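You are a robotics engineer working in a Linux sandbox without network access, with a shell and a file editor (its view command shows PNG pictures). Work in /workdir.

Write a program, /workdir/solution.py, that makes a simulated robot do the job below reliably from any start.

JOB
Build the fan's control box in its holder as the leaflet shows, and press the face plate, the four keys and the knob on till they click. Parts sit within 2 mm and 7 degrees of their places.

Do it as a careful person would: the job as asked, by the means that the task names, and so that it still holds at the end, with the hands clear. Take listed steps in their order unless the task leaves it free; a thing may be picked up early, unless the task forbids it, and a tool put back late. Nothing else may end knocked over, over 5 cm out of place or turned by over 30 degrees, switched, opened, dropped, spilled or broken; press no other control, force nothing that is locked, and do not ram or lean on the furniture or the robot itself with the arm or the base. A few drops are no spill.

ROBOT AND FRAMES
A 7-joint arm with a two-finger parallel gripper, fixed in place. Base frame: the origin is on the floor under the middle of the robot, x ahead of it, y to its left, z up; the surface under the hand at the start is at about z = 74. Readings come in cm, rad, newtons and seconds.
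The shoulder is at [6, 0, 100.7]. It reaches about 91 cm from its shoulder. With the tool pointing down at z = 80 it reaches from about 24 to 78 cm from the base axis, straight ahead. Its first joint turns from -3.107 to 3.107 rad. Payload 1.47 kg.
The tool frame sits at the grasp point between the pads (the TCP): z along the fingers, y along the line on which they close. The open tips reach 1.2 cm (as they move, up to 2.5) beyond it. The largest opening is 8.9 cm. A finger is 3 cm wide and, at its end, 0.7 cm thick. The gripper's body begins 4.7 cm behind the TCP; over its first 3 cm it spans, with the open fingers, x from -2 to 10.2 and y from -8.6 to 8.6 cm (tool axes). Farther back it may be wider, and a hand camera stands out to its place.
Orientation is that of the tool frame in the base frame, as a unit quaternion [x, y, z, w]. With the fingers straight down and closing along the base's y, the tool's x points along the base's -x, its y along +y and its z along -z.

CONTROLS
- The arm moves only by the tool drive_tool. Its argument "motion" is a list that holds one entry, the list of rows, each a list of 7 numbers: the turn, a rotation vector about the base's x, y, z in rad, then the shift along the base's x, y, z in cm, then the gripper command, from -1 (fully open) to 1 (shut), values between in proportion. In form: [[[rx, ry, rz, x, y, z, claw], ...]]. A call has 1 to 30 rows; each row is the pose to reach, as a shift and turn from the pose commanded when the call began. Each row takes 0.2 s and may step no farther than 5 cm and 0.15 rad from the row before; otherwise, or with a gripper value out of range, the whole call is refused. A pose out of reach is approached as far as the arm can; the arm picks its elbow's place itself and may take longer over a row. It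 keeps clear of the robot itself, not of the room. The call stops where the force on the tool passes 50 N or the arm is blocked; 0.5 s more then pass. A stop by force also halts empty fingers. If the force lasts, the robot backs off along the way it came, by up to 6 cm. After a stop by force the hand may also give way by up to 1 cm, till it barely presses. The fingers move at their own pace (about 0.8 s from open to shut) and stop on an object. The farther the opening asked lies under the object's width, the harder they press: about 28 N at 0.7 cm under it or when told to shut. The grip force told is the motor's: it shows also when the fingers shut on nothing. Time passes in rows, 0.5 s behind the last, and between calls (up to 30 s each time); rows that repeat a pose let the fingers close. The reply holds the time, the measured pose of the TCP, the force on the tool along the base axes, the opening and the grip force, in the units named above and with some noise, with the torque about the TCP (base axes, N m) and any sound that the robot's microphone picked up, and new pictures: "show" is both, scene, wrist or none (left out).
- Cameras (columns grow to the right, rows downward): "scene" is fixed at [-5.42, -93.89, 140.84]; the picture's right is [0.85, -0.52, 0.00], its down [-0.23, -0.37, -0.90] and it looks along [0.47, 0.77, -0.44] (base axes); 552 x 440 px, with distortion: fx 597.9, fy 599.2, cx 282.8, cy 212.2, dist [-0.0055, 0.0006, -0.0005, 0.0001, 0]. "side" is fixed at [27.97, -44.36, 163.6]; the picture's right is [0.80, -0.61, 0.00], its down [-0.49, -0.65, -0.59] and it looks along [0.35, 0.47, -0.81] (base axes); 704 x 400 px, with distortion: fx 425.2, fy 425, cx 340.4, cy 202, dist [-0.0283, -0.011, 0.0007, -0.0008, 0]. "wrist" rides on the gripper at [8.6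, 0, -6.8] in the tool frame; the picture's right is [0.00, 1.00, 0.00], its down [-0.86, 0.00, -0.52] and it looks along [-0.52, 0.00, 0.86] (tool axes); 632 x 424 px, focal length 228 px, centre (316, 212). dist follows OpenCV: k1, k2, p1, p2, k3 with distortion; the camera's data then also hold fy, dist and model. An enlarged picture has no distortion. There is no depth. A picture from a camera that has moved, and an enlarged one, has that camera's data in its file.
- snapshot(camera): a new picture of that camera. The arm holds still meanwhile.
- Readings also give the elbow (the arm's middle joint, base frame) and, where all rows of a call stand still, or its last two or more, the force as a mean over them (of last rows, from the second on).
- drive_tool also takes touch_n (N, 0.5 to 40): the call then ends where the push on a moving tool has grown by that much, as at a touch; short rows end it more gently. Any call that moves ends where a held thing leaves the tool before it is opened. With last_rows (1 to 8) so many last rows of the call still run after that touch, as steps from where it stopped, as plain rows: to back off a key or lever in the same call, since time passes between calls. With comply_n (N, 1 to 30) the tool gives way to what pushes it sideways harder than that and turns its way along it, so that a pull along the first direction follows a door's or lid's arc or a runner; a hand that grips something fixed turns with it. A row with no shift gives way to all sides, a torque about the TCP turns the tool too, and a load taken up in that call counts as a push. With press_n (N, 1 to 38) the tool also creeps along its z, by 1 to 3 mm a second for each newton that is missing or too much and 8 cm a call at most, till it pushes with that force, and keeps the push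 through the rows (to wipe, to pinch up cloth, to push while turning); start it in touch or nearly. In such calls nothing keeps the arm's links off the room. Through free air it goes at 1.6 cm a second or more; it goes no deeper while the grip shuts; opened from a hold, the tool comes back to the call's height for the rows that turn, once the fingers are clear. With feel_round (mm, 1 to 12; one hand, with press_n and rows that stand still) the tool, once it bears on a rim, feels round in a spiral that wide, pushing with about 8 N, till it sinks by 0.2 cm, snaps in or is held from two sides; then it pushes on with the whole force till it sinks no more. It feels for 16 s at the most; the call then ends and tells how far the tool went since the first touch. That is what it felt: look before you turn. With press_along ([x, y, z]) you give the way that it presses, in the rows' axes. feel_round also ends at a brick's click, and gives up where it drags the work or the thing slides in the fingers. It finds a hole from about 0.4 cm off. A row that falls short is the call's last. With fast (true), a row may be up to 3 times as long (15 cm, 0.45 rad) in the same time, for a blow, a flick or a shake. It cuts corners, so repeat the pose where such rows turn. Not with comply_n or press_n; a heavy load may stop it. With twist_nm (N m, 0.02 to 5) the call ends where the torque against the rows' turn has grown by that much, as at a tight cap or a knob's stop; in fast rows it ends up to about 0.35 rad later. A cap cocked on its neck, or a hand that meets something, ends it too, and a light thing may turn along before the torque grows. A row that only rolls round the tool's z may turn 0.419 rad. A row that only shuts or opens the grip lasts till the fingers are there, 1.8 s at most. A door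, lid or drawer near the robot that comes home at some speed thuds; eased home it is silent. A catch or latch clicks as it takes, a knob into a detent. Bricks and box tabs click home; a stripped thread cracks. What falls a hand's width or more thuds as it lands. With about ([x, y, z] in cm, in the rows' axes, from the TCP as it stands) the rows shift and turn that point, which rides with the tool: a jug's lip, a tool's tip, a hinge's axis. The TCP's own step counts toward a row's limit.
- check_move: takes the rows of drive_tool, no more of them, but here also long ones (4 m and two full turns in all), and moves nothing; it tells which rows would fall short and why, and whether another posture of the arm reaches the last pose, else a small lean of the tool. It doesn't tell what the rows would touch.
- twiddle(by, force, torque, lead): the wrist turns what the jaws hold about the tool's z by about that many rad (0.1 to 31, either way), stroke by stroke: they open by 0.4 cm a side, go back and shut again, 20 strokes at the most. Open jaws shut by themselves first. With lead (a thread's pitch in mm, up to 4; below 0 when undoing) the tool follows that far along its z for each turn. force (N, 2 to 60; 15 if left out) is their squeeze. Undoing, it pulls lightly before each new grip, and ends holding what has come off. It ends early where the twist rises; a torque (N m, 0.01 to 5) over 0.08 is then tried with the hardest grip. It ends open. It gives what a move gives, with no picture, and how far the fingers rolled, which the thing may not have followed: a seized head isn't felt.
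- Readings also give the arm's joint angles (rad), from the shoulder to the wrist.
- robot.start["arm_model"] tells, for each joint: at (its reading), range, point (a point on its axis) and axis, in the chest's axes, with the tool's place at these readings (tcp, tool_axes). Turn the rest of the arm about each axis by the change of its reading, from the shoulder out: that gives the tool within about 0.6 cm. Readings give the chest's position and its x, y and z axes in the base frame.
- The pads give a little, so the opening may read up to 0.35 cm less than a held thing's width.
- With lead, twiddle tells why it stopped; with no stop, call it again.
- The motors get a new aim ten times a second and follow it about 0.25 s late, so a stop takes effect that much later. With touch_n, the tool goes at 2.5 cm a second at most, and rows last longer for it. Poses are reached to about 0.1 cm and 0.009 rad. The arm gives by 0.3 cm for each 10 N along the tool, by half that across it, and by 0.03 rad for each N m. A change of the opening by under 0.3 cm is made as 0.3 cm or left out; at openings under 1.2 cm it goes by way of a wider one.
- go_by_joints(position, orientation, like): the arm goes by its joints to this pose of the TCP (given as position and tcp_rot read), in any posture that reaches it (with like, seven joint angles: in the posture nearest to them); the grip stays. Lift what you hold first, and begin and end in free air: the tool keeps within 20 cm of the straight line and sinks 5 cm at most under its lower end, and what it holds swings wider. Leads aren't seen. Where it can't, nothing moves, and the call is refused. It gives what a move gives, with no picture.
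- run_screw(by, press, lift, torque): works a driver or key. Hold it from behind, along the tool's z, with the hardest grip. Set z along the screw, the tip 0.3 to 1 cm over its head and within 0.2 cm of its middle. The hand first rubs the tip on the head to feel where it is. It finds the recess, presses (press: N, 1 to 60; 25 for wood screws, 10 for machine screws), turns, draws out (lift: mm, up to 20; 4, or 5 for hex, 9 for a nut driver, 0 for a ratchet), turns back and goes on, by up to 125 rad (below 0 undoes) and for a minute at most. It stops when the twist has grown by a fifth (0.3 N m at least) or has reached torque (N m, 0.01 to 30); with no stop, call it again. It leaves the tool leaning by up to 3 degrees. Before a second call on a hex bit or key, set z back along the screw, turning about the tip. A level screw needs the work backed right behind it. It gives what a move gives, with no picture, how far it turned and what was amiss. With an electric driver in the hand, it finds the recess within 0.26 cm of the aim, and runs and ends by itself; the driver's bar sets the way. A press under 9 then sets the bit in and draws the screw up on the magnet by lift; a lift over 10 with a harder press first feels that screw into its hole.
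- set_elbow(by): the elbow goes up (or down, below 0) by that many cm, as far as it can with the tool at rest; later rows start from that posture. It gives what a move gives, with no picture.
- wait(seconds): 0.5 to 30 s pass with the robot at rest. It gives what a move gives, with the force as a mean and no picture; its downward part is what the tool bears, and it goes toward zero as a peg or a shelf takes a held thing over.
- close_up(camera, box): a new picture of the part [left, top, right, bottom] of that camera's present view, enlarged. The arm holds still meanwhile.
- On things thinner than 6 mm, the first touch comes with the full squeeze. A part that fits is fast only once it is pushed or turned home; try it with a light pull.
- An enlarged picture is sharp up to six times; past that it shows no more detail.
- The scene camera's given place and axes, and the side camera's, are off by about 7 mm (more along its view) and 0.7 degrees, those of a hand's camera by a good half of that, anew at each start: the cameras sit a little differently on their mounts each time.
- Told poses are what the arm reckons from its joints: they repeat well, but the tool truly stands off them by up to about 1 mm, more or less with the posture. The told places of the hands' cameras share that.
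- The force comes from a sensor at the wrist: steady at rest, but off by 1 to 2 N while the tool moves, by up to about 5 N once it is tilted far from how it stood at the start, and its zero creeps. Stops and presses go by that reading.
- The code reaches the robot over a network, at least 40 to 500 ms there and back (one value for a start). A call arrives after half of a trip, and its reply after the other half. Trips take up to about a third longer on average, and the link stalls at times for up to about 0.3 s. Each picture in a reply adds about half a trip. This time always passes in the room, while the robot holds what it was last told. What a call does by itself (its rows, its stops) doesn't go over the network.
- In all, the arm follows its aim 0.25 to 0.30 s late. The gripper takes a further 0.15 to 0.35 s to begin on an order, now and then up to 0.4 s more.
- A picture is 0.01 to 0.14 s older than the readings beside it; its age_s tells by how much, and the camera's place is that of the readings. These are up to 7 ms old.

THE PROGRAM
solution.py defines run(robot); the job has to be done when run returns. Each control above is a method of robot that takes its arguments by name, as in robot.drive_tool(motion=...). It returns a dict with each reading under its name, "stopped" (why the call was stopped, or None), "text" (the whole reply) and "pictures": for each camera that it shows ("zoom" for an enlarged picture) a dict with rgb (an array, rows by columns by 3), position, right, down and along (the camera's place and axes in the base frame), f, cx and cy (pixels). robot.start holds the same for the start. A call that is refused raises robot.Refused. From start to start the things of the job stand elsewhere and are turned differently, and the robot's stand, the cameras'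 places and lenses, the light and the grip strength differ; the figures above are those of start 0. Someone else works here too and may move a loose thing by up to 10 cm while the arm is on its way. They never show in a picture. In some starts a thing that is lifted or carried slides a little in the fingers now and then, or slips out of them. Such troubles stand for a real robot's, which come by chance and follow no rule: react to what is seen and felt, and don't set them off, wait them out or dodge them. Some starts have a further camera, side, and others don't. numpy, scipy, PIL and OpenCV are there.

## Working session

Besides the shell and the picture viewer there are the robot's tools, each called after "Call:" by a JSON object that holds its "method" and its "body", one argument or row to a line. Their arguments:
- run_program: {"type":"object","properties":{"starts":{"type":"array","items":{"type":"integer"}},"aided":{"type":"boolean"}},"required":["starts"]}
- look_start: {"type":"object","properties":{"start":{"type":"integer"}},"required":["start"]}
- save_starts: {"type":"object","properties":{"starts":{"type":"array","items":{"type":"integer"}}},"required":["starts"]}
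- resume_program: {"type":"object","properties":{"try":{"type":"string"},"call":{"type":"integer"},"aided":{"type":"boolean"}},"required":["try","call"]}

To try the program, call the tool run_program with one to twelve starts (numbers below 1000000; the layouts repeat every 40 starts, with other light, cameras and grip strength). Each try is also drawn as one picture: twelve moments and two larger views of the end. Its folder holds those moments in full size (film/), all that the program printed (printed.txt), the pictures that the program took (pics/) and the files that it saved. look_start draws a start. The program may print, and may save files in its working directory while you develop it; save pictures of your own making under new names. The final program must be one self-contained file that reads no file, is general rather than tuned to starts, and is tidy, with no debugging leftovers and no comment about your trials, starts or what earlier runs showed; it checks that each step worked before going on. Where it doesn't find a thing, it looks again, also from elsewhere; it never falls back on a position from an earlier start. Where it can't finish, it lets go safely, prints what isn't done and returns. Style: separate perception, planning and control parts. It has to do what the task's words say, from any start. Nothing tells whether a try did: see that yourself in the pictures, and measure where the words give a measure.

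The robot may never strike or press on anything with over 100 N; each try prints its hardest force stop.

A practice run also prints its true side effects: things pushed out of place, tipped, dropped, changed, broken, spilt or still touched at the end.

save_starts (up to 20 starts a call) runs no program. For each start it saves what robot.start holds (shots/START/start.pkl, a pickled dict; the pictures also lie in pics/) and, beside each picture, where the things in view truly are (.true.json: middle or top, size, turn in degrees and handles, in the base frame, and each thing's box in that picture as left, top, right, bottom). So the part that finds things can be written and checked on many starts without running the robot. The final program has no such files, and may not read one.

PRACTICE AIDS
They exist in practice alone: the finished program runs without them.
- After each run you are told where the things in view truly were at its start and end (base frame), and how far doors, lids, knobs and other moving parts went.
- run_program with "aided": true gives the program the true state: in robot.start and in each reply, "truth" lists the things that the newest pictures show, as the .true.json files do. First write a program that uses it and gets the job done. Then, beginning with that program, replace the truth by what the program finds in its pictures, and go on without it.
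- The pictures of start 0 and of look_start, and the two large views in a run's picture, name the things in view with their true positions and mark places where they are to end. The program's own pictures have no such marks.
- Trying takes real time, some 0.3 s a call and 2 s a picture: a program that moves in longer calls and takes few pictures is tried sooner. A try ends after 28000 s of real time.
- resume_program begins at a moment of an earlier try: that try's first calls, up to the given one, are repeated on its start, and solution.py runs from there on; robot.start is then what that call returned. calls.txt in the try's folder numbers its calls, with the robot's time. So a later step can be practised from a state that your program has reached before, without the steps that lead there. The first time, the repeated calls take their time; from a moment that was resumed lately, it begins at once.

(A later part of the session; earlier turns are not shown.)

```bash
cd /workdir; cat src/20_fitting.py
```

```text
# ======================================================================================
# Perception: pictures, and fitting the models to their edges
# ======================================================================================

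EDGE_SPACING = 5.0      # pixels between the points at which an edge is looked for


class View:
    """A picture of the wrist camera.  mount is how the camera sits off its told place."""

    def __init__(self, picture, tool, gap, mount):
        self.rgb = np.asarray(picture['rgb'])
        self.f = picture['f']
        self.centre = np.array([picture['cx'], picture['cy']])
        self.size = np.array(self.rgb.shape[1::-1])
        self.told = shift(*picture['position'])
        axes = np.column_stack([picture['right'], picture['down'], picture['along']])
        self.told[:3, :3] = Rotation.from_matrix(axes).as_matrix()
        self.tool, self.gap = tool, gap
        self.hand = hand_shape(round(gap, 1))
        self.mount = mount
        self.cache = {}

    @property
    def camera(self):
        return self.told @ self.mount

    def in_hand(self):
        """The same picture, with the tool frame as its world."""
        view = copy.copy(self)
        view.told, view.tool = inv(self.tool) @ self.told, np.eye(4)
        return view

    def pixels(self, points):
        """Where points given in the camera's frame show."""
        return self.centre + self.f * points[..., :2] / np.maximum(points[..., 2:], 0.5)

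    def project(self, points):
        return self.pixels(apply(inv(self.camera), points))

    def pixel_size(self, point):
        return max(apply(inv(self.camera), point)[2], 8.0) / self.f

    def gradients(self, blur):
        if blur not in self.cache:
            tone = cv2.GaussianBlur(np.sqrt(self.rgb.astype(np.float32) + 4), (0, 0), blur)
            gain = blur / 8
            self.cache[blur] = cv2.Sobel(tone, -1, 1, 0, scale=gain), cv2.Sobel(tone, -1, 0, 1, scale=gain)
        return self.cache[blur]

    def edge_maps(self, scale):
        """For eight directions, how clearly each pixel of the shrunk picture lies on such an edge."""
        if ('maps', scale) not in self.cache:
            small = cv2.resize(np.sqrt(self.rgb.astype(np.float32) + 4), None, fx=1 / scale, fy=1 / scale,
                               interpolation=cv2.INTER_AREA)
            small = cv2.GaussianBlur(small, (0, 0), 0.8)
            gx, gy = cv2.Sobel(small, -1, 1, 0, scale=1 / 8), cv2.Sobel(small, -1, 0, 1, scale=1 / 8)
            across = [np.linalg.norm(gx * np.float32(np.cos(a)) + gy * np.float32(np.sin(a)), axis=2)
                      for a in np.arange(8) * np.pi / 8]
            maps = [np.maximum(across[k] - across[(k + 4) % 8], 0) for k in range(8)]
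            self.cache['maps', scale] = np.array([m / (m + 0.25) for m in maps])
        return self.cache['maps', scale]


def visible_edges(view, shape, pose, others=(), spacing=EDGE_SPACING):
    """Points along the shape's visible edges: in its frame, in the picture, their edges' normals and numbers."""
    to_camera = inv(view.camera) @ pose
    eye = inv(to_camera)[:3, 3]
    edges = shape.edges(eye)
    ends = view.pixels(apply(to_camera, edges))
    run = ends[:, 1] - ends[:, 0]
    length = np.linalg.norm(run, axis=1) + 1e-9
    total = np.cumsum(np.minimum(length, 1500))
    marks = np.arange(spacing / 2, total[-1], spacing)
    which = np.searchsorted(total, marks)
    part = ((total[which] - marks) / np.minimum(length, 1500)[which])[:, None]
    points = edges[which, 0] * part + edges[which, 1] * (1 - part)
    normals = run[which][:, ::-1] * (-1, 1) / length[which, None]
    spots = view.pixels(apply(to_camera, points))
    keep = np.flatnonzero(((spots > 4) & (spots < view.size - 5)).all(1))
    keep = keep[~shape.hides(eye, points[keep])]
    if shape is not view.hand:
        others = [(view.hand, view.tool), *others]
    for other, where in others:
        to_other = inv(where) @ pose
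        keep = keep[~other.hides(apply(to_other, eye), apply(to_other, points[keep]))]
    return points[keep], spots[keep], normals[keep], which[keep]


def balanced(normals):
    """Shares for edge points that give the few across a long thing a say against the many along it."""
    bins = np.round(np.arctan2(normals[:, 1], normals[:, 0]) / (np.pi / 8)).astype(int) % 8
    counts = np.bincount(bins, minlength=8)
    shares = (counts + (np.roll(counts, 1) + np.roll(counts, -1)) / 2 + 3)[bins] ** -0.6
    return bins, shares / shares.sum()


@dataclass
class Matches:
    """Model points of one view, with the picture's edges found next to them."""
    view: View
    points: np.ndarray
    spots: np.ndarray
    normals: np.ndarray
    weights: np.ndarray
    shares: np.ndarray      # of all model points, found or not
    clarity: np.ndarray
    tried: int

    def misses(self, to_camera):
        return ((self.view.pixels(apply(to_camera, self.points)) - self.spots) * self.normals).sum(1)


def match_edges(view, shape, pose, others, radius):
    """Looks across each visible model edge, radius pixels either way, for the picture's edge."""
    points, spots, normals, edges = visible_edges(view, shape, pose, others)
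    if len(points) == 0:
        return Matches(view, points, spots, normals, *np.zeros((3, 0)), 0)
    steps = np.arange(-radius - 1, radius + 2)
    grid = (spots[:, None] + steps[:, None] * normals[:, None]).astype(np.float32)
    gx, gy = (cv2.remap(g, grid, None, cv2.INTER_LINEAR) for g in view.gradients(1.1))
    nx, ny = normals[:, 0, None, None], normals[:, 1, None, None]
    across = np.linalg.norm(gx * nx + gy * ny, axis=2)
    along = np.linalg.norm(gx * ny - gy * nx, axis=2)[:, 1:-1]
    here = across[:, 1:-1]
    peaks = (here >= across[:, :-2]) & (here > across[:, 2:]) & (here > 0.07) & (here > 1.5 * along)
    merit = peaks * np.sqrt(here) * np.exp(-2 * (steps[1:-1] / (radius + 1)) ** 2)
    rows, best = np.arange(len(points)), merit.argmax(1)
    left, top, right = (across[rows, best + k] for k in range(3))
    offset = steps[best + 1] + 0.5 * (left - right) / np.minimum(left - 2 * top + right, -1e-9)
    found = merit[rows, best] > 0
    # The points of an edge share their errors, so each edge counts as about one measurement.
    noise = 0.4 + 0.012 / view.pixel_size(apply(pose, shape.middle))
    clarity = np.minimum(top / 0.3, 1)
    weights = clarity * min(1.5 * len(set(edges)), 30) / len(points) / noise ** 2
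    return Matches(view, points[found], (spots + offset[:, None] * normals)[found], normals[found],
                   weights[found], balanced(normals)[1][found], clarity[found], len(points))


def solve(misses, weights, start, sigma, tolerance):
    """Robust least squares for misses(x), with x expected within sigma of zero."""
    base = misses(start)
    slopes = np.column_stack([(misses(start + 1e-5 * axis) - base) / 1e-5 for axis in np.eye(len(start))])
    prior = 1 / np.square(sigma)
    step = np.zeros(len(start))
    for round_ in range(7):
        width = tolerance * (2 if round_ < 2 else 1)
        trust = weights / (1 + ((base + slopes @ step) / width) ** 2) ** 2
        step = -np.linalg.solve(slopes.T @ (slopes * trust[:, None]) + np.diag(prior),
                                slopes.T @ (trust * base) + prior * start)
    return start + step


@dataclass
class Fit:
    pose: np.ndarray
    support: float      # the share of the model's edges that the pictures confirm, in the worst view
    strength: float     # the same over all views, with faint edges counting less
    detail: float       # the length of the edges that there are to see

    @property
    def merit(self):
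        """For choosing between poses: one that shows fewer edges fits more easily."""
        return self.strength + 0.15 * np.log(self.detail)


def assess(shape, pose, views, others=()):
    shares, strengths, detail = [], [], 1.0
    for view in views:
        pixel = view.pixel_size(apply(pose, shape.middle))
        allowed = 1.0 + 0.02 / pixel
        found = match_edges(view, shape, pose, others, int(allowed) + 2)
        detail += found.tried * EDGE_SPACING * pixel / len(views)
        if found.tried >= 12:
            close = np.abs(found.misses(inv(view.camera) @ pose)) < allowed
            shares.append(found.shares[close].sum())
            strengths.append((found.shares * found.clarity)[close].sum())
    return Fit(pose, min(shares, default=0.0), np.mean(strengths or [0.0]), detail)


def refine(shape, pose, views, sigma, others=(), reach=0.15, expected=None, pivot=None):
    """Fits the pose to the edges within reach (cm) of it; sigma is its spread about the expected pose."""
    expected = pose if expected is None else expected
    pivot = shape.middle if pivot is None else pivot
    state = np.r_[apply(pose, pivot) - apply(expected, pivot), rotation_of(pose @ inv(expected))]
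    for share in (1, 0.7, 0.5, 0.3, 0.2, 0.15):
        radii = [int(np.clip(share * reach / view.pixel_size(apply(pose, shape.middle)), 3, 30)) for view in views]
        found = [match_edges(view, shape, pose, others, radius) for view, radius in zip(views, radii)]
        if sum(len(m.points) for m in found) < 8:
            break
        to_cameras = [inv(view.camera) for view in views]

        def misses(x):
            moved = nudged(expected, x, pivot)
            return np.concatenate([m.misses(to_camera @ moved) for m, to_camera in zip(found, to_cameras)])

        tolerance = np.concatenate([np.full(len(m.points), 0.4 * radius) for m, radius in zip(found, radii)])
        state = solve(misses, np.concatenate([m.weights for m in found]), state, sigma, tolerance)
        pose = nudged(expected, state, pivot)
    return assess(shape, pose, views, others)


def rate(shape, pose, moves, views, others, grain):
    """For each small shift of the pose, how well the shape's edges lie on the pictures', to about grain (cm)."""
    scores = []
    for view in views:
        scale = max(1, int(round(grain / view.pixel_size(apply(pose, shape.middle)))))
        points, spots, normals, _ = visible_edges(view, shape, pose, others, 3.0 * scale)
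        if len(points) < 8:
            continue
        thin = slice(None, None, max(1, len(points) // 120))
        world, spots, normals = apply(pose, points[thin]), spots[thin], normals[thin]
        slopes = np.stack([(view.project(world + 0.1 * axis) - spots) / 0.1 for axis in np.eye(3)], 1)
        maps = view.edge_maps(scale)
        at = ((spots[:, None] + 0.5 + moves @ slopes) / scale).astype(np.int32)
        bins, shares = balanced(normals)
        scores.append(shares @ maps[bins[:, None], np.clip(at[..., 1], 0, maps.shape[1] - 1),
                                    np.clip(at[..., 0], 0, maps.shape[2] - 1)])
    return np.mean(scores, 0) if scores else np.zeros(len(moves))


def scan(shape, poses, views, span, others=(), step=0.07):
    """Slides each pose over a level square of +-span; gives the best of each, best first."""
    line = np.arange(-round(span / step), round(span / step) + 1) * step
    moves = lattice(line, line, [0.0])
    ranked = []
    for pose in poses:
        scores = rate(shape, pose, moves, views, others, step)
        ranked.append((scores.max(), shift(*moves[scores.argmax()]) @ pose))
    return [pose for _, pose in sorted(ranked, key=lambda entry: -entry[0])]


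# How far a pose may be off what is expected: shifts along x, y, z, then turns about them.
FLAT = np.array([1, 1, 0.003, 0.0005, 0.0005, 0.3])         # it rests squarely at a known height
LEVEL = np.array([1, 1, 0.04, 0.001, 0.001, 0.3])           # the same, allowing for the arm's own error
FREE = np.array([1, 1, 0.3, 0.1, 0.1, 0.3])                 # it may lean on something
ARM_ERROR = np.array([0.05, 0.05, 0.05, 0.002, 0.002, 0.002])   # only the arm's own error
UNCALIBRATED = np.array([1, 1, 1, 0.015, 0.015, 0.3])       # the camera's own place is still unknown
GRIPPED = np.array([0.08, 0.04, 0.003, 0.002, 0.002, 0.005])  # in the tool frame: just grasped
SLID = np.array([0.15, 0.03, 0.15, 0.003, 0.04, 0.005])      # in the tool frame: it may have slid


def calibrate(holder_views, holder_poses, hand_views):
    """The camera's mount and the holder's fit that agree best with all views of holder and fingers."""
    holder = SHAPES['holder']
    start = place(*holder_poses[0][:3, 3], yaw_of(holder_poses[0]))
    # The unknowns: the mount, the holder's pose, and the arm's own small error in each view of the holder.
    sigma = np.array([0.4, 0.4, 1.0, 0.008, 0.008, 0.008, 2, 2, 2, 0.001, 0.001, 0.1]
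                     + [0.02, 0.02, 0.015, 0.0005, 0.0005, 0.0005] * len(holder_views))

    def unpack(x):
        pose = nudged(start, x[6:12], holder.middle)
        seen = [nudged(pose, error, holder.middle) for error in x[12:].reshape(-1, 6)]
        return shift(*x[:3]) @ turn(*x[3:6]), pose, seen

    def adjust(state, poses, on_hand, tolerances):
        on_holder = [match_edges(view, holder, pose, (), 3) for view, pose in zip(holder_views, poses)]

        def misses(x):
            mount, _, seen = unpack(x)
            return np.concatenate([m.misses(inv(m.view.told @ mount) @ pose) for m, pose in zip(on_holder, seen)]
                                  + [m.misses(inv(m.view.told @ mount)) for m in on_hand])

        for tolerance in tolerances:
            state = solve(misses, np.concatenate([m.weights for m in on_holder + on_hand]), state, sigma, tolerance)
        for view in holder_views + hand_views:
            view.mount = unpack(state)[0]
        return state

    def fingers(view):
        view = view.in_hand()
        view.hand = finger_edges(view.gap)
        rough = scan(view.hand, [shift(z=z) for z in np.arange(-3, 4) * 0.1], [view], 0.5, step=0.04)[0]
        options = []
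        for gap in view.gap + np.arange(-4, 5) * 0.04:
            view.hand = finger_edges(gap)
            options.append((refine(view.hand, rough, [view], UNCALIBRATED, reach=0.08), view.hand))
        fit, view.hand = max(options, key=lambda option: option[0].strength)
        return match_edges(view, view.hand, fit.pose, (), 2)

    state = adjust(np.zeros(len(sigma)), holder_poses, [], (60, 20, 6, 2))
    on_hand = [fingers(view) for view in hand_views]
    for tolerances in ((20, 6, 2), (1.5,), (1.5,)):
        state = adjust(state, unpack(state)[2], on_hand, tolerances)
    mount, pose, _ = unpack(state)
    return mount, assess(holder, pose, holder_views)
```

```bash
cd /workdir; cat src/10_geometry.py
```

```text
"""Builds the fan control box in its holder, in the order of the leaflet.

The file has five parts: geometry and part models, perception, planning, control, and the job.
Lengths are in cm, angles in rad, poses are 4 x 4 matrices.  A part's own frame has its origin in
the middle of its underside, z up and x along its length (in the box: towards the timer).
"""
import copy
from contextlib import suppress
from dataclasses import dataclass, replace
from functools import lru_cache
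from itertools import islice, product

import cv2
import numpy as np
from scipy.spatial.transform import Rotation

# ======================================================================================
# Geometry and part models
# ======================================================================================

DEG = np.pi / 180
X, Y, UP = np.eye(3)
inv = np.linalg.inv


def shift(x=0.0, y=0.0, z=0.0):
    pose = np.eye(4)
    pose[:3, 3] = x, y, z
    return pose


def turn(x=0.0, y=0.0, z=0.0):
    """The pose of a rotation vector."""
    pose = np.eye(4)
    pose[:3, :3] = cv2.Rodrigues(np.array([x, y, z], float))[0]
    return pose


def spun(pose, yaw, pivot):
    """The pose turned about the vertical through a point of its own."""
    return nudged(pose, np.array([0, 0, 0, 0, 0, yaw]), pivot)


def place(x, y, z, yaw):
    return shift(x, y, z) @ turn(z=yaw)


def apply(pose, points):
    return np.asarray(points, float) @ pose[:3, :3].T + pose[:3, 3]


def nudged(pose, step, pivot):
    """The pose shifted by step[:3] and turned by step[3:] about a point of its own."""
    centre = apply(pose, pivot)
    return shift(*(centre + step[:3])) @ turn(*step[3:]) @ shift(*-centre) @ pose


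def rotation_of(pose):
    return Rotation.from_matrix(pose[:3, :3]).as_rotvec()


def yaw_of(pose):
    return np.arctan2(pose[1, 0], pose[0, 0])


def tilt_of(pose):
    return np.arccos(np.clip(pose[2, 2], -1, 1))


def unit(vector):
    return vector / np.linalg.norm(vector)


def level_distance(first, second):
    return np.hypot(first[0] - second[0], first[1] - second[1])


def aligning(start, end):
    """The least turn that takes one unit vector to another."""
    axis = np.cross(start, end)
    size = np.linalg.norm(axis)
    return turn(*(axis / size if size > 1e-9 else X) * np.arctan2(size, start @ end))


def face_of(pose):
    """The direction along one of a thing's own axes that points most nearly up."""
    axis = np.abs(pose[2, :3]).argmax()
    return np.eye(3)[axis] * np.sign(pose[2, axis])


def slant_of(pose):
    """The angle by which a thing is off resting squarely on one of its faces."""
    return np.arccos(min(np.abs(pose[2, :3]).max(), 1))


def wrap(angle, period=2 * np.pi):
    return (angle + period / 2) % period - period / 2


def ramp(value, zero, one):
    return np.clip((value - zero) / (one - zero), 0, 1)


def lattice(xs, ys, zs):
    return np.stack(np.meshgrid(xs, ys, zs, indexing='ij'), -1).reshape(-1, 3).astype(float)


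def corners(low, high):
    return lattice(*zip(low, high))


class Shape:
    """A rigid thing: the edges that a camera sees of it and the convex solids that it fills."""

    def __init__(self):
        self.lines = []       # sharp edges, as pairs of points
        self.cylinders = []   # upright cylinders, whose outline depends on the viewpoint
        self.cushions = []    # boxes with rounded edges, likewise
        self.solids = []      # rows (nx, ny, nz, d): inside is n . p <= d
        self.bounds = []      # (low, high) corners of each solid
        self.creases = False  # whether rounded edges count inside the outline too, where they are vague

    def line(self, start, end):
        self.lines.append((start, end))

    def loop(self, points, trim=0.0):
        points = np.array(points, float)
        for start, end in zip(points, np.roll(points, -1, 0)):
            cut = (end - start) / np.linalg.norm(end - start) * trim
            self.line(start + cut, end - cut)

    def rect(self, x, y, z, length, width, trim=0.0):
        self.loop([(x + i * length / 2, y + j * width / 2, z)
                   for i, j in ((-1, -1), (1, -1), (1, 1), (-1, 1))], trim)

    def circle(self, x, y, z, radius, plane=(X, Y)):
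        angles = np.linspace(0, 2 * np.pi, 32 if radius > 1 else 16 if radius > 0.25 else 8, endpoint=False)
        radius *= 1 + (np.pi / len(angles)) ** 2 / 3
        self.loop([(x, y, z) + radius * (np.cos(a) * plane[0] + np.sin(a) * plane[1]) for a in angles])

    def solid(self, x, y, bottom, top, length, width):
        low = np.array([x - length / 2, y - width / 2, bottom])
        high = np.array([x + length / 2, y + width / 2, top])
        self.solids.append(np.column_stack([np.vstack([np.eye(3), -np.eye(3)]), np.r_[high, -low]]))
        self.bounds.append((low, high))

    def round_solid(self, x, bottom, top, radius):
        sides = [(np.cos(a), np.sin(a), 0, 0.98 * radius + x * np.cos(a)) for a in np.arange(16) * np.pi / 8]
        self.solids.append(np.array(sides + [(0, 0, 1, top), (0, 0, -1, -bottom)]))
        self.bounds.append((np.array([x - radius, -radius, bottom]), np.array([x + radius, radius, top])))

    def walls(self, x, y, bottom, top, length, width, thickness):
        for side in (-1, 1):
            self.solid(x + side * (length - thickness) / 2, y, bottom, top, thickness, width)
            self.solid(x, y + side * (width - thickness) / 2, bottom, top, length, thickness)

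    def box(self, x, y, bottom, top, length, width, trim=0.0):
        """A box with sharp edges, or with rounded upright corners if trim is given."""
        self.rect(x, y, bottom, length, width, trim)
        self.rect(x, y, top, length, width, trim)
        self.solid(x, y, bottom, top, length, width)
        if not trim:
            for corner in corners(*self.bounds[-1])[::2]:
                self.line(corner, corner + (top - bottom) * UP)

    def cushion(self, bottom, top, length, width, radius):
        self.cushions.append((np.array([0, 0, (bottom + top) / 2]),
                              np.array([length, width, top - bottom]) / 2 - radius, radius))
        gap = 0.35 * radius
        self.solid(0, 0, bottom + gap, top - gap, length - 2 * gap, width - 2 * gap)
        self.bounds[-1] = (np.array([-length / 2, -width / 2, bottom]), np.array([length / 2, width / 2, top]))

    def cylinder(self, bottom, top, radius):
        self.circle(0, 0, bottom, radius)
        self.circle(0, 0, top, radius)
        self.cylinders.append((bottom, top, radius))
        self.round_solid(0, bottom, top, radius)

    def done(self):
        self.lines = np.array(self.lines, float).reshape(-1, 2, 3)
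        self.low = np.min([low for low, _ in self.bounds], 0)
        self.high = np.max([high for _, high in self.bounds], 0)
        self.size = self.high - self.low
        self.middle = (self.low + self.high) / 2
        self.corners = self.lines[:, 0] if self.cylinders else corners(self.low, self.high)
        return self

    def creased(self):
        shape = copy.copy(self)
        shape.creases = True
        return shape

    def edges(self, eye):
        """All edges as seen from eye (in the shape's frame), hidden ones included."""
        outline = []
        for bottom, top, radius in self.cylinders:
            distance = np.hypot(eye[0], eye[1])
            if distance > radius:
                for side in (-1, 1):
                    angle = np.arctan2(eye[1], eye[0]) + side * np.arccos(radius / distance)
                    x, y = radius * np.cos(angle), radius * np.sin(angle)
                    outline.append(((x, y, bottom), (x, y, top)))
        for centre, half, radius in self.cushions:
            for axis in range(3):
                along, first, second = np.roll(np.eye(3), -axis, 0)
                for a, b in ((first, second), (first, -second), (-first, second), (-first, -second)):
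                    middle = centre + (a + b) * half
                    facing = a @ (eye - middle), b @ (eye - middle)
                    if facing[0] * facing[1] < 0:
                        middle = middle + radius * unit(a * abs(facing[1]) + b * abs(facing[0]))
                    elif self.creases and min(facing) > 0.15 * max(facing) > 0:
                        middle = middle + radius * unit(a + b)
                    else:
                        continue
                    outline.append((middle - along * half, middle + along * half))
        return np.concatenate([self.lines, np.array(outline, float).reshape(-1, 2, 3)])

    def hides(self, eye, points):
        """Which of the points lie behind one of the solids, seen from eye."""
        hidden = np.zeros(len(points), bool)
        rays = points - eye
        for faces in self.solids:
            slope = rays @ faces[:, :3].T
            slope[np.abs(slope) < 1e-9] = 1e-9
            reach = (faces[:, 3] - 0.005 - faces[:, :3] @ eye) / slope
            enter = np.where(slope < 0, reach, 0).max(1)
            leave = np.where(slope > 0, reach, 1).min(1)
            hidden |= np.maximum(enter, 0) < np.minimum(leave, 1)
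        return hidden

    def bottom(self, pose):
        return apply(pose, self.corners)[:, 2].min()

    def on(self, pose, height):
        """The pose, raised or lowered so that the shape's lowest point is at that height."""
        return shift(z=height - self.bottom(pose)) @ pose

    def laid(self, face, spot, height, yaw=0.0):
        """The pose in which it rests at that height with its middle over the spot and that direction up."""
        return self.on(place(*spot[:2], 0, yaw) @ aligning(face, UP) @ shift(*-self.middle), height)

    def levelled(self, pose):
        """The pose, tipped about the middle onto its nearest face."""
        tip = rotation_of(aligning(pose[:3, :3] @ face_of(pose), UP))
        return nudged(pose, np.r_[0, 0, 0, tip], self.middle)

    def flipped(self, pose, axis=X):
        """The pose after half a turn about one of the shape's axes through its middle."""
        return nudged(pose, np.r_[0, 0, 0, np.pi * pose[:3, :3] @ axis], self.middle)

    def distance(self, points):
        """Signed distance of the points from the solids (never more than the true one)."""
        nearest = np.full(len(points), np.inf)
        for faces in self.solids:
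            beyond = points @ faces[:, :3].T - faces[:, 3]
            gap = beyond.max(1)
            if len(faces) == 6:
                gap = np.where(gap > 0, np.linalg.norm(np.maximum(beyond, 0), axis=1), gap)
            nearest = np.minimum(nearest, gap)
        return nearest

    def skin(self, spacing, depth=0.0):
        """Points all over the solids' surfaces, or that deep under them; larger solids get them farther apart."""
        points = []
        for low, high in self.bounds:
            inset = np.minimum(depth, (high - low) / 2)
            low, high, step = low + inset, high - inset, max(spacing, np.max(high - low) / 14)
            axes = [np.linspace(a, b, int(np.ceil((b - a) / step)) + 1) for a, b in zip(low, high)]
            grid = lattice(*axes)
            points.append(grid[(np.isclose(grid, low) | np.isclose(grid, high)).any(1)])
        points = np.concatenate(points)
        return points[self.distance(points) < -depth / 2] if depth else points


# Places in the case's frame.
STEM_X = (0.6, -1.8, -4.2, -6.6)
LAMP_X, TIMER_X = 2.5, 5.8
CONTACT_Y, RAIL_Y = -1.8, 1.75
CASE_FLOOR, CASE_TOP = 0.4, 1.6
HOLDER_FLOOR = 1.0
# Places of the contacts and the rail along their rack, and the depth of its slots.
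RACK_CONTACT_X, RACK_RAIL_X, RACK_FLOOR = (-8.5, -5.5, -2.5), 4.8, 0.38
# Places of the rivets along the contacts and the rail, and their height.
RIVETS, RIVET_Z = {'contact': [0], 'rail': [-3.6, -1.2, 1.2, 3.6]}, 1.75


def case_shape():
    shape = Shape()
    shape.rect(0, 0, 0, 17.6, 5.8)
    shape.rect(0, 0, CASE_TOP, 17.6, 5.8)
    shape.rect(0, 0, CASE_TOP, 17.05, 5.25)
    shape.walls(0, 0, 0, CASE_TOP, 17.6, 5.8, 0.275)
    shape.solid(0, 0, 0, CASE_FLOOR, 17.6, 5.8)
    sockets = [(x, 0, 1.6, 1.562, 1.562, 0.248) for x in STEM_X]
    sockets += [(x, CONTACT_Y, 1.3, 1.682, 0.982, 0.207) for x in STEM_X[:3]]
    sockets += [(-3, RAIL_Y, 1.0, 9.27, 0.89, 0.204)]
    for x, y, top, length, width, wall in sockets:
        shape.rect(x, y, top, length, width, 0.15)
        shape.rect(x, y, top, length - 2 * wall + 0.205, width - 2 * wall + 0.205, 0.15)
        shape.rect(x, y, top - 0.142, length - 2 * wall, width - 2 * wall, 0.1)
        shape.walls(x, y, 0, top - 0.05, length, width, wall - 0.07)
    for x, top, radii in ((LAMP_X, 1.4, (0.718, 0.577)), (TIMER_X, 1.08, (2.533, 2.361))):
        for radius in radii:
            shape.circle(x, 0, top, radius)
        shape.round_solid(x, 0, top - 0.05, radii[0])
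    return shape.done()


def holder_shape():
    shape = Shape()
    shape.cushion(0, HOLDER_FLOOR, 21.6, 9.2, 0.15)
    shape.rect(0, 0, 1.78, 19.33, 7.52)
    shape.rect(0, 0, 1.78, 18.01, 6.21)
    shape.rect(0, 0, HOLDER_FLOOR, 19.33, 7.52)
    shape.rect(0, 0, HOLDER_FLOOR, 17.72, 5.92)
    shape.walls(0, 0, HOLDER_FLOOR, 1.55, 19.33, 7.52, 0.8)
    shape.walls(0, 0, 1.55, 1.78, 19.33, 7.52, 0.655)
    for x in (-10.2, 10.2):
        for y in (-3.8, 3.8):
            shape.circle(x, y, 1.02, 0.37)
    return shape.done()


def plate_shape():
    shape = Shape()
    shape.box(0, 0, 0, 1.7, 17.6, 5.8, 0.25)
    shape.rect(0, 0, 0, 17.05, 5.25, 0.25)
    for x in STEM_X:
        shape.rect(x, 0, 1.7, 1.146, 1.146)
    shape.circle(LAMP_X, 0, 1.7, 0.51)
    shape.circle(TIMER_X, 0, 1.7, 0.376)
    return shape.done()


def bar_shape():
    shape = Shape()
    shape.box(0, 0, 0, 0.4, 9.2, 2.0, 0.25)
    for x in STEM_X:
        shape.rect(x + 3, 0, 0.4, 1.24, 1.16)
    return shape.done()


def timer_shape():
    shape = Shape()
    shape.cylinder(0, 2.2, 2.2)
    shape.circle(0, 0, 1.92, 2.2)
    shape.circle(0, 0, 2.3, 2.115)
    shape.cylinder(2.3, 4.0, 0.3)
    shape.circle(0, 0, 4.1, 0.215)
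    return shape.done()


def lamp_shape():
    shape = Shape()
    shape.cylinder(0, 3.15, 0.45)
    shape.circle(0, 0, 2.03, 0.45)
    shape.circle(0, 0, 3.4, 0.21)
    shape.solid(0, 0, 3.15, 3.4, 0.3, 0.3)
    return shape.done()


def knob_shape():
    shape = Shape()
    shape.cylinder(0, 1.3, 1.545)
    shape.circle(0, 0, 1.5, 1.355)
    shape.circle(0, 0, 0, 0.45)
    shape.solid(0, 0, 1.3, 1.5, 1.9, 1.9)
    return shape.done()


def key_shape():
    shape = Shape()
    shape.box(0, 0, 0, 0.9, 1.93, 1.98)
    shape.rect(0, 0, 0, 1.28, 1.28)
    shape.cushion(0.85, 1.48, 2.0, 2.6, 0.18)
    return shape.done()


def plain_shape(length, width, height, radius):
    shape = Shape()
    shape.cushion(0, height, length, width, radius)
    return shape.done()


def riveted_shape(length, width, rivets, bottom=0.0):
    """A contact or the rail, from some height up."""
    shape = Shape()
    shape.cushion(bottom, 2.3, length, width, 0.075)
    for x, side in product(rivets, (-1, 1)):
        shape.circle(x, side * (width / 2 + 0.03), RIVET_Z, 0.22, (X, UP))
    return shape.done()


def leaflet_shape():
    """The board leans back from its lower edge, which is the x axis; its foot lies behind it."""
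    shape = Shape()
    shape.solid(0, 7, 0, 26.5, 43, 14)
    shape.solids[0] = np.vstack([shape.solids[0], (0, -np.cos(27 * DEG), np.sin(27 * DEG), 0)])
    return shape.done()


CONTACT, RAIL = (1.19, 0.51, RIVETS['contact']), (8.78, 0.39, RIVETS['rail'])
SHAPES = {
    'case': case_shape(), 'plate': plate_shape(), 'bar': bar_shape(), 'timer': timer_shape(),
    'lamp': lamp_shape(), 'knob': knob_shape(), 'key': key_shape(),
    'stem': plain_shape(0.98, 0.98, 4.01, 0.1),
    'contact': riveted_shape(*CONTACT), 'rail': riveted_shape(*RAIL),
    'holder': holder_shape(), 'leaflet': leaflet_shape(),
    'contact rack': plain_shape(20.0, 2.6, 1.1, 0.05),
    'spare rack': plain_shape(18.0, 3.0, 1.6, 0.05),
    'block': plain_shape(8.0, 1.1, 0.87, 0.05),
}
# What shows of the parts that stand in the rack.
RACKED = {'contact': riveted_shape(*CONTACT, 0.72), 'rail': riveted_shape(*RAIL, 0.72)}
# The turn about its z after which a part looks and fits the same (0: any turn).
SYMMETRY = {'case': 2 * np.pi, 'plate': 2 * np.pi, 'stem': np.pi / 2, 'timer': 0, 'lamp': 0, 'knob': 0}

# The parts that are the same upside down.
REVERSIBLE = ('stem', 'bar')
# The directions of its own, besides z, that a part may have up after a fall.
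TUMBLES = {'case': [-UP], 'stem': [Y], 'contact': [Y, X], 'rail': [Y], 'timer': [Y], 'lamp': [Y],
           'plate': [-UP], 'key': [-UP, Y, X], 'knob': [-UP, Y]}
# The axes of the half turns that leave a part's outline the same but not its details; by default, just x.
FLIPS = {'case': (0 * UP, X, Y, UP), 'plate': (0 * UP, X, Y, UP), 'stem': (0 * UP,), 'bar': (0 * UP,)}
# The tints that a part shows besides its own.
SHEENS = {'contact': ('red', 'glare'), 'rail': ('glare',), 'bar': ('glare',), 'timer': ('glare',),
          'lamp': ('steel',), 'knob': ('metal',), 'case': ('glare',)}

TOOL_DOWN = turn(y=np.pi)
CAMERA_IN_TOOL = shift(8.64, 0, -6.74) @ turn(y=-np.arcsin(0.5168)) @ turn(z=np.pi / 2)
WIDEST = 8.89


def tip_reach(gap):
    """How far the finger tips stand beyond the TCP; they swing forward as they close."""
    return np.interp(gap, (0, 1.3, 2.2, 3.6, 4.4, 5.3, 6.2, 7.08, 8.0, 8.89),
                     (2.46, 2.5, 2.5, 2.44, 2.36, 2.22, 2.05, 1.82, 1.54, 1.21))


@lru_cache(maxsize=64)
def hand_shape(gap):
    """Fingers, links, body and camera in the tool frame."""
    shape = Shape()
    tip = tip_reach(gap)
    for side in (-1, 1):
        shape.solid(0, side * (gap / 2 + 0.1), tip - 4.2, tip - 0.1, 2.96, 0.2)
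        shape.solid(0, side * (gap / 2 + 0.45), tip - 4.2, tip, 3.2, 0.5)
        shape.solid(0, side * (gap / 2 + 1.05), tip - 4.2, tip - 0.85, 1.7, 0.72)
        shape.solid(0, side * (gap / 2 + 1.05), -4.7, tip - 3.9, 3.0, 1.7)
        shape.solid(0, side * (gap / 2 + 2.6), -6.5, tip - 5.0, 1.8, 1.6)
        shape.solid(0, side * (gap / 2 + 4.3), -7.5, tip - 6.2, 1.6, 1.8)
    shape.fingers = list(shape.bounds)
    shape.solid(0, 0, -9, -4.7, 5.4, 10.2)
    shape.solid(0, 0, -17, -9, 7.4, 10.2)
    shape.solid(-4.5, 0, -12.8, -8.4, 2.4, 3.6)
    shape.solid(0, 0, -32, -17, 10, 10)
    shape.done()
    camera = Shape()
    camera.solid(9.2, 0, -10.6, -6.8, 3.8, 4.2)
    camera.solid(5.5, 0, -13, -9, 4.0, 2.0)
    shape.body = np.concatenate([shape.skin(0.25), camera.skin(0.7)])
    return shape


def finger_edges(gap):
    """The edges of the fingers that the wrist camera always sees."""
    shape = Shape()
    tip = tip_reach(gap)
    for side in (-1, 1):
        pad, back = side * gap / 2, side * (gap / 2 + 0.7)
        shape.line((1.375, pad + side * 0.2, tip), (1.375, back, tip))
        shape.line((1.59, back, tip - 0.5), (1.59, back, tip - 3.6))
        shape.line((1.2, pad, tip - 0.13), (-1.2, pad, tip - 0.13))
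        shape.line((-1.46, pad, tip - 0.5), (-1.46, pad, tip - 3.0))
    shape.bounds.append((np.array([-1.6, -gap / 2, 0]), np.array([1.6, gap / 2, tip])))
    return shape.done()


@dataclass(eq=False)
class Thing:
    """Something on the table, and what is known about it."""
    kind: str
    tint: str
    pose: np.ndarray = None
    exact: bool = False       # the pose comes from a close look, not just from the survey
    doubtful: bool = False    # it fits the pictures so poorly that it may be something else
    racked: bool = False
    built_in: bool = False
    lost_at: tuple = ()       # the poses at which it went missing

    @property
    def shape(self):
        return SHAPES[self.kind]

    @property
    def visible(self):
        return RACKED[self.kind] if self.racked else self.shape

    @property
    def name(self):
        return f'{self.tint} key' if self.kind == 'key' else self.kind

    @property
    def symmetry(self):
        return SYMMETRY.get(self.kind, np.pi)

    @property
    def centre(self):
        return apply(self.pose, self.shape.middle)

    @property
    def corners(self):
        return apply(self.pose, self.shape.corners)

    @property
    def radius(self):
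        return np.linalg.norm(self.shape.size) / 2

    def lose(self, pose):
        self.pose, self.lost_at = None, (*self.lost_at, pose)

    def right_way_up(self, pose):
        """Of the poses in which the part looks the same, one that has its z up or, if it lies, its y."""
        if self.kind in REVERSIBLE and pose[2, 2] < -0.7:
            return self.shape.flipped(pose)
        if self.symmetry == 0 and abs(pose[2, 2]) < 0.9:
            return pose @ turn(z=np.arctan2(-pose[2, 0], pose[2, 1]))
        return pose
```

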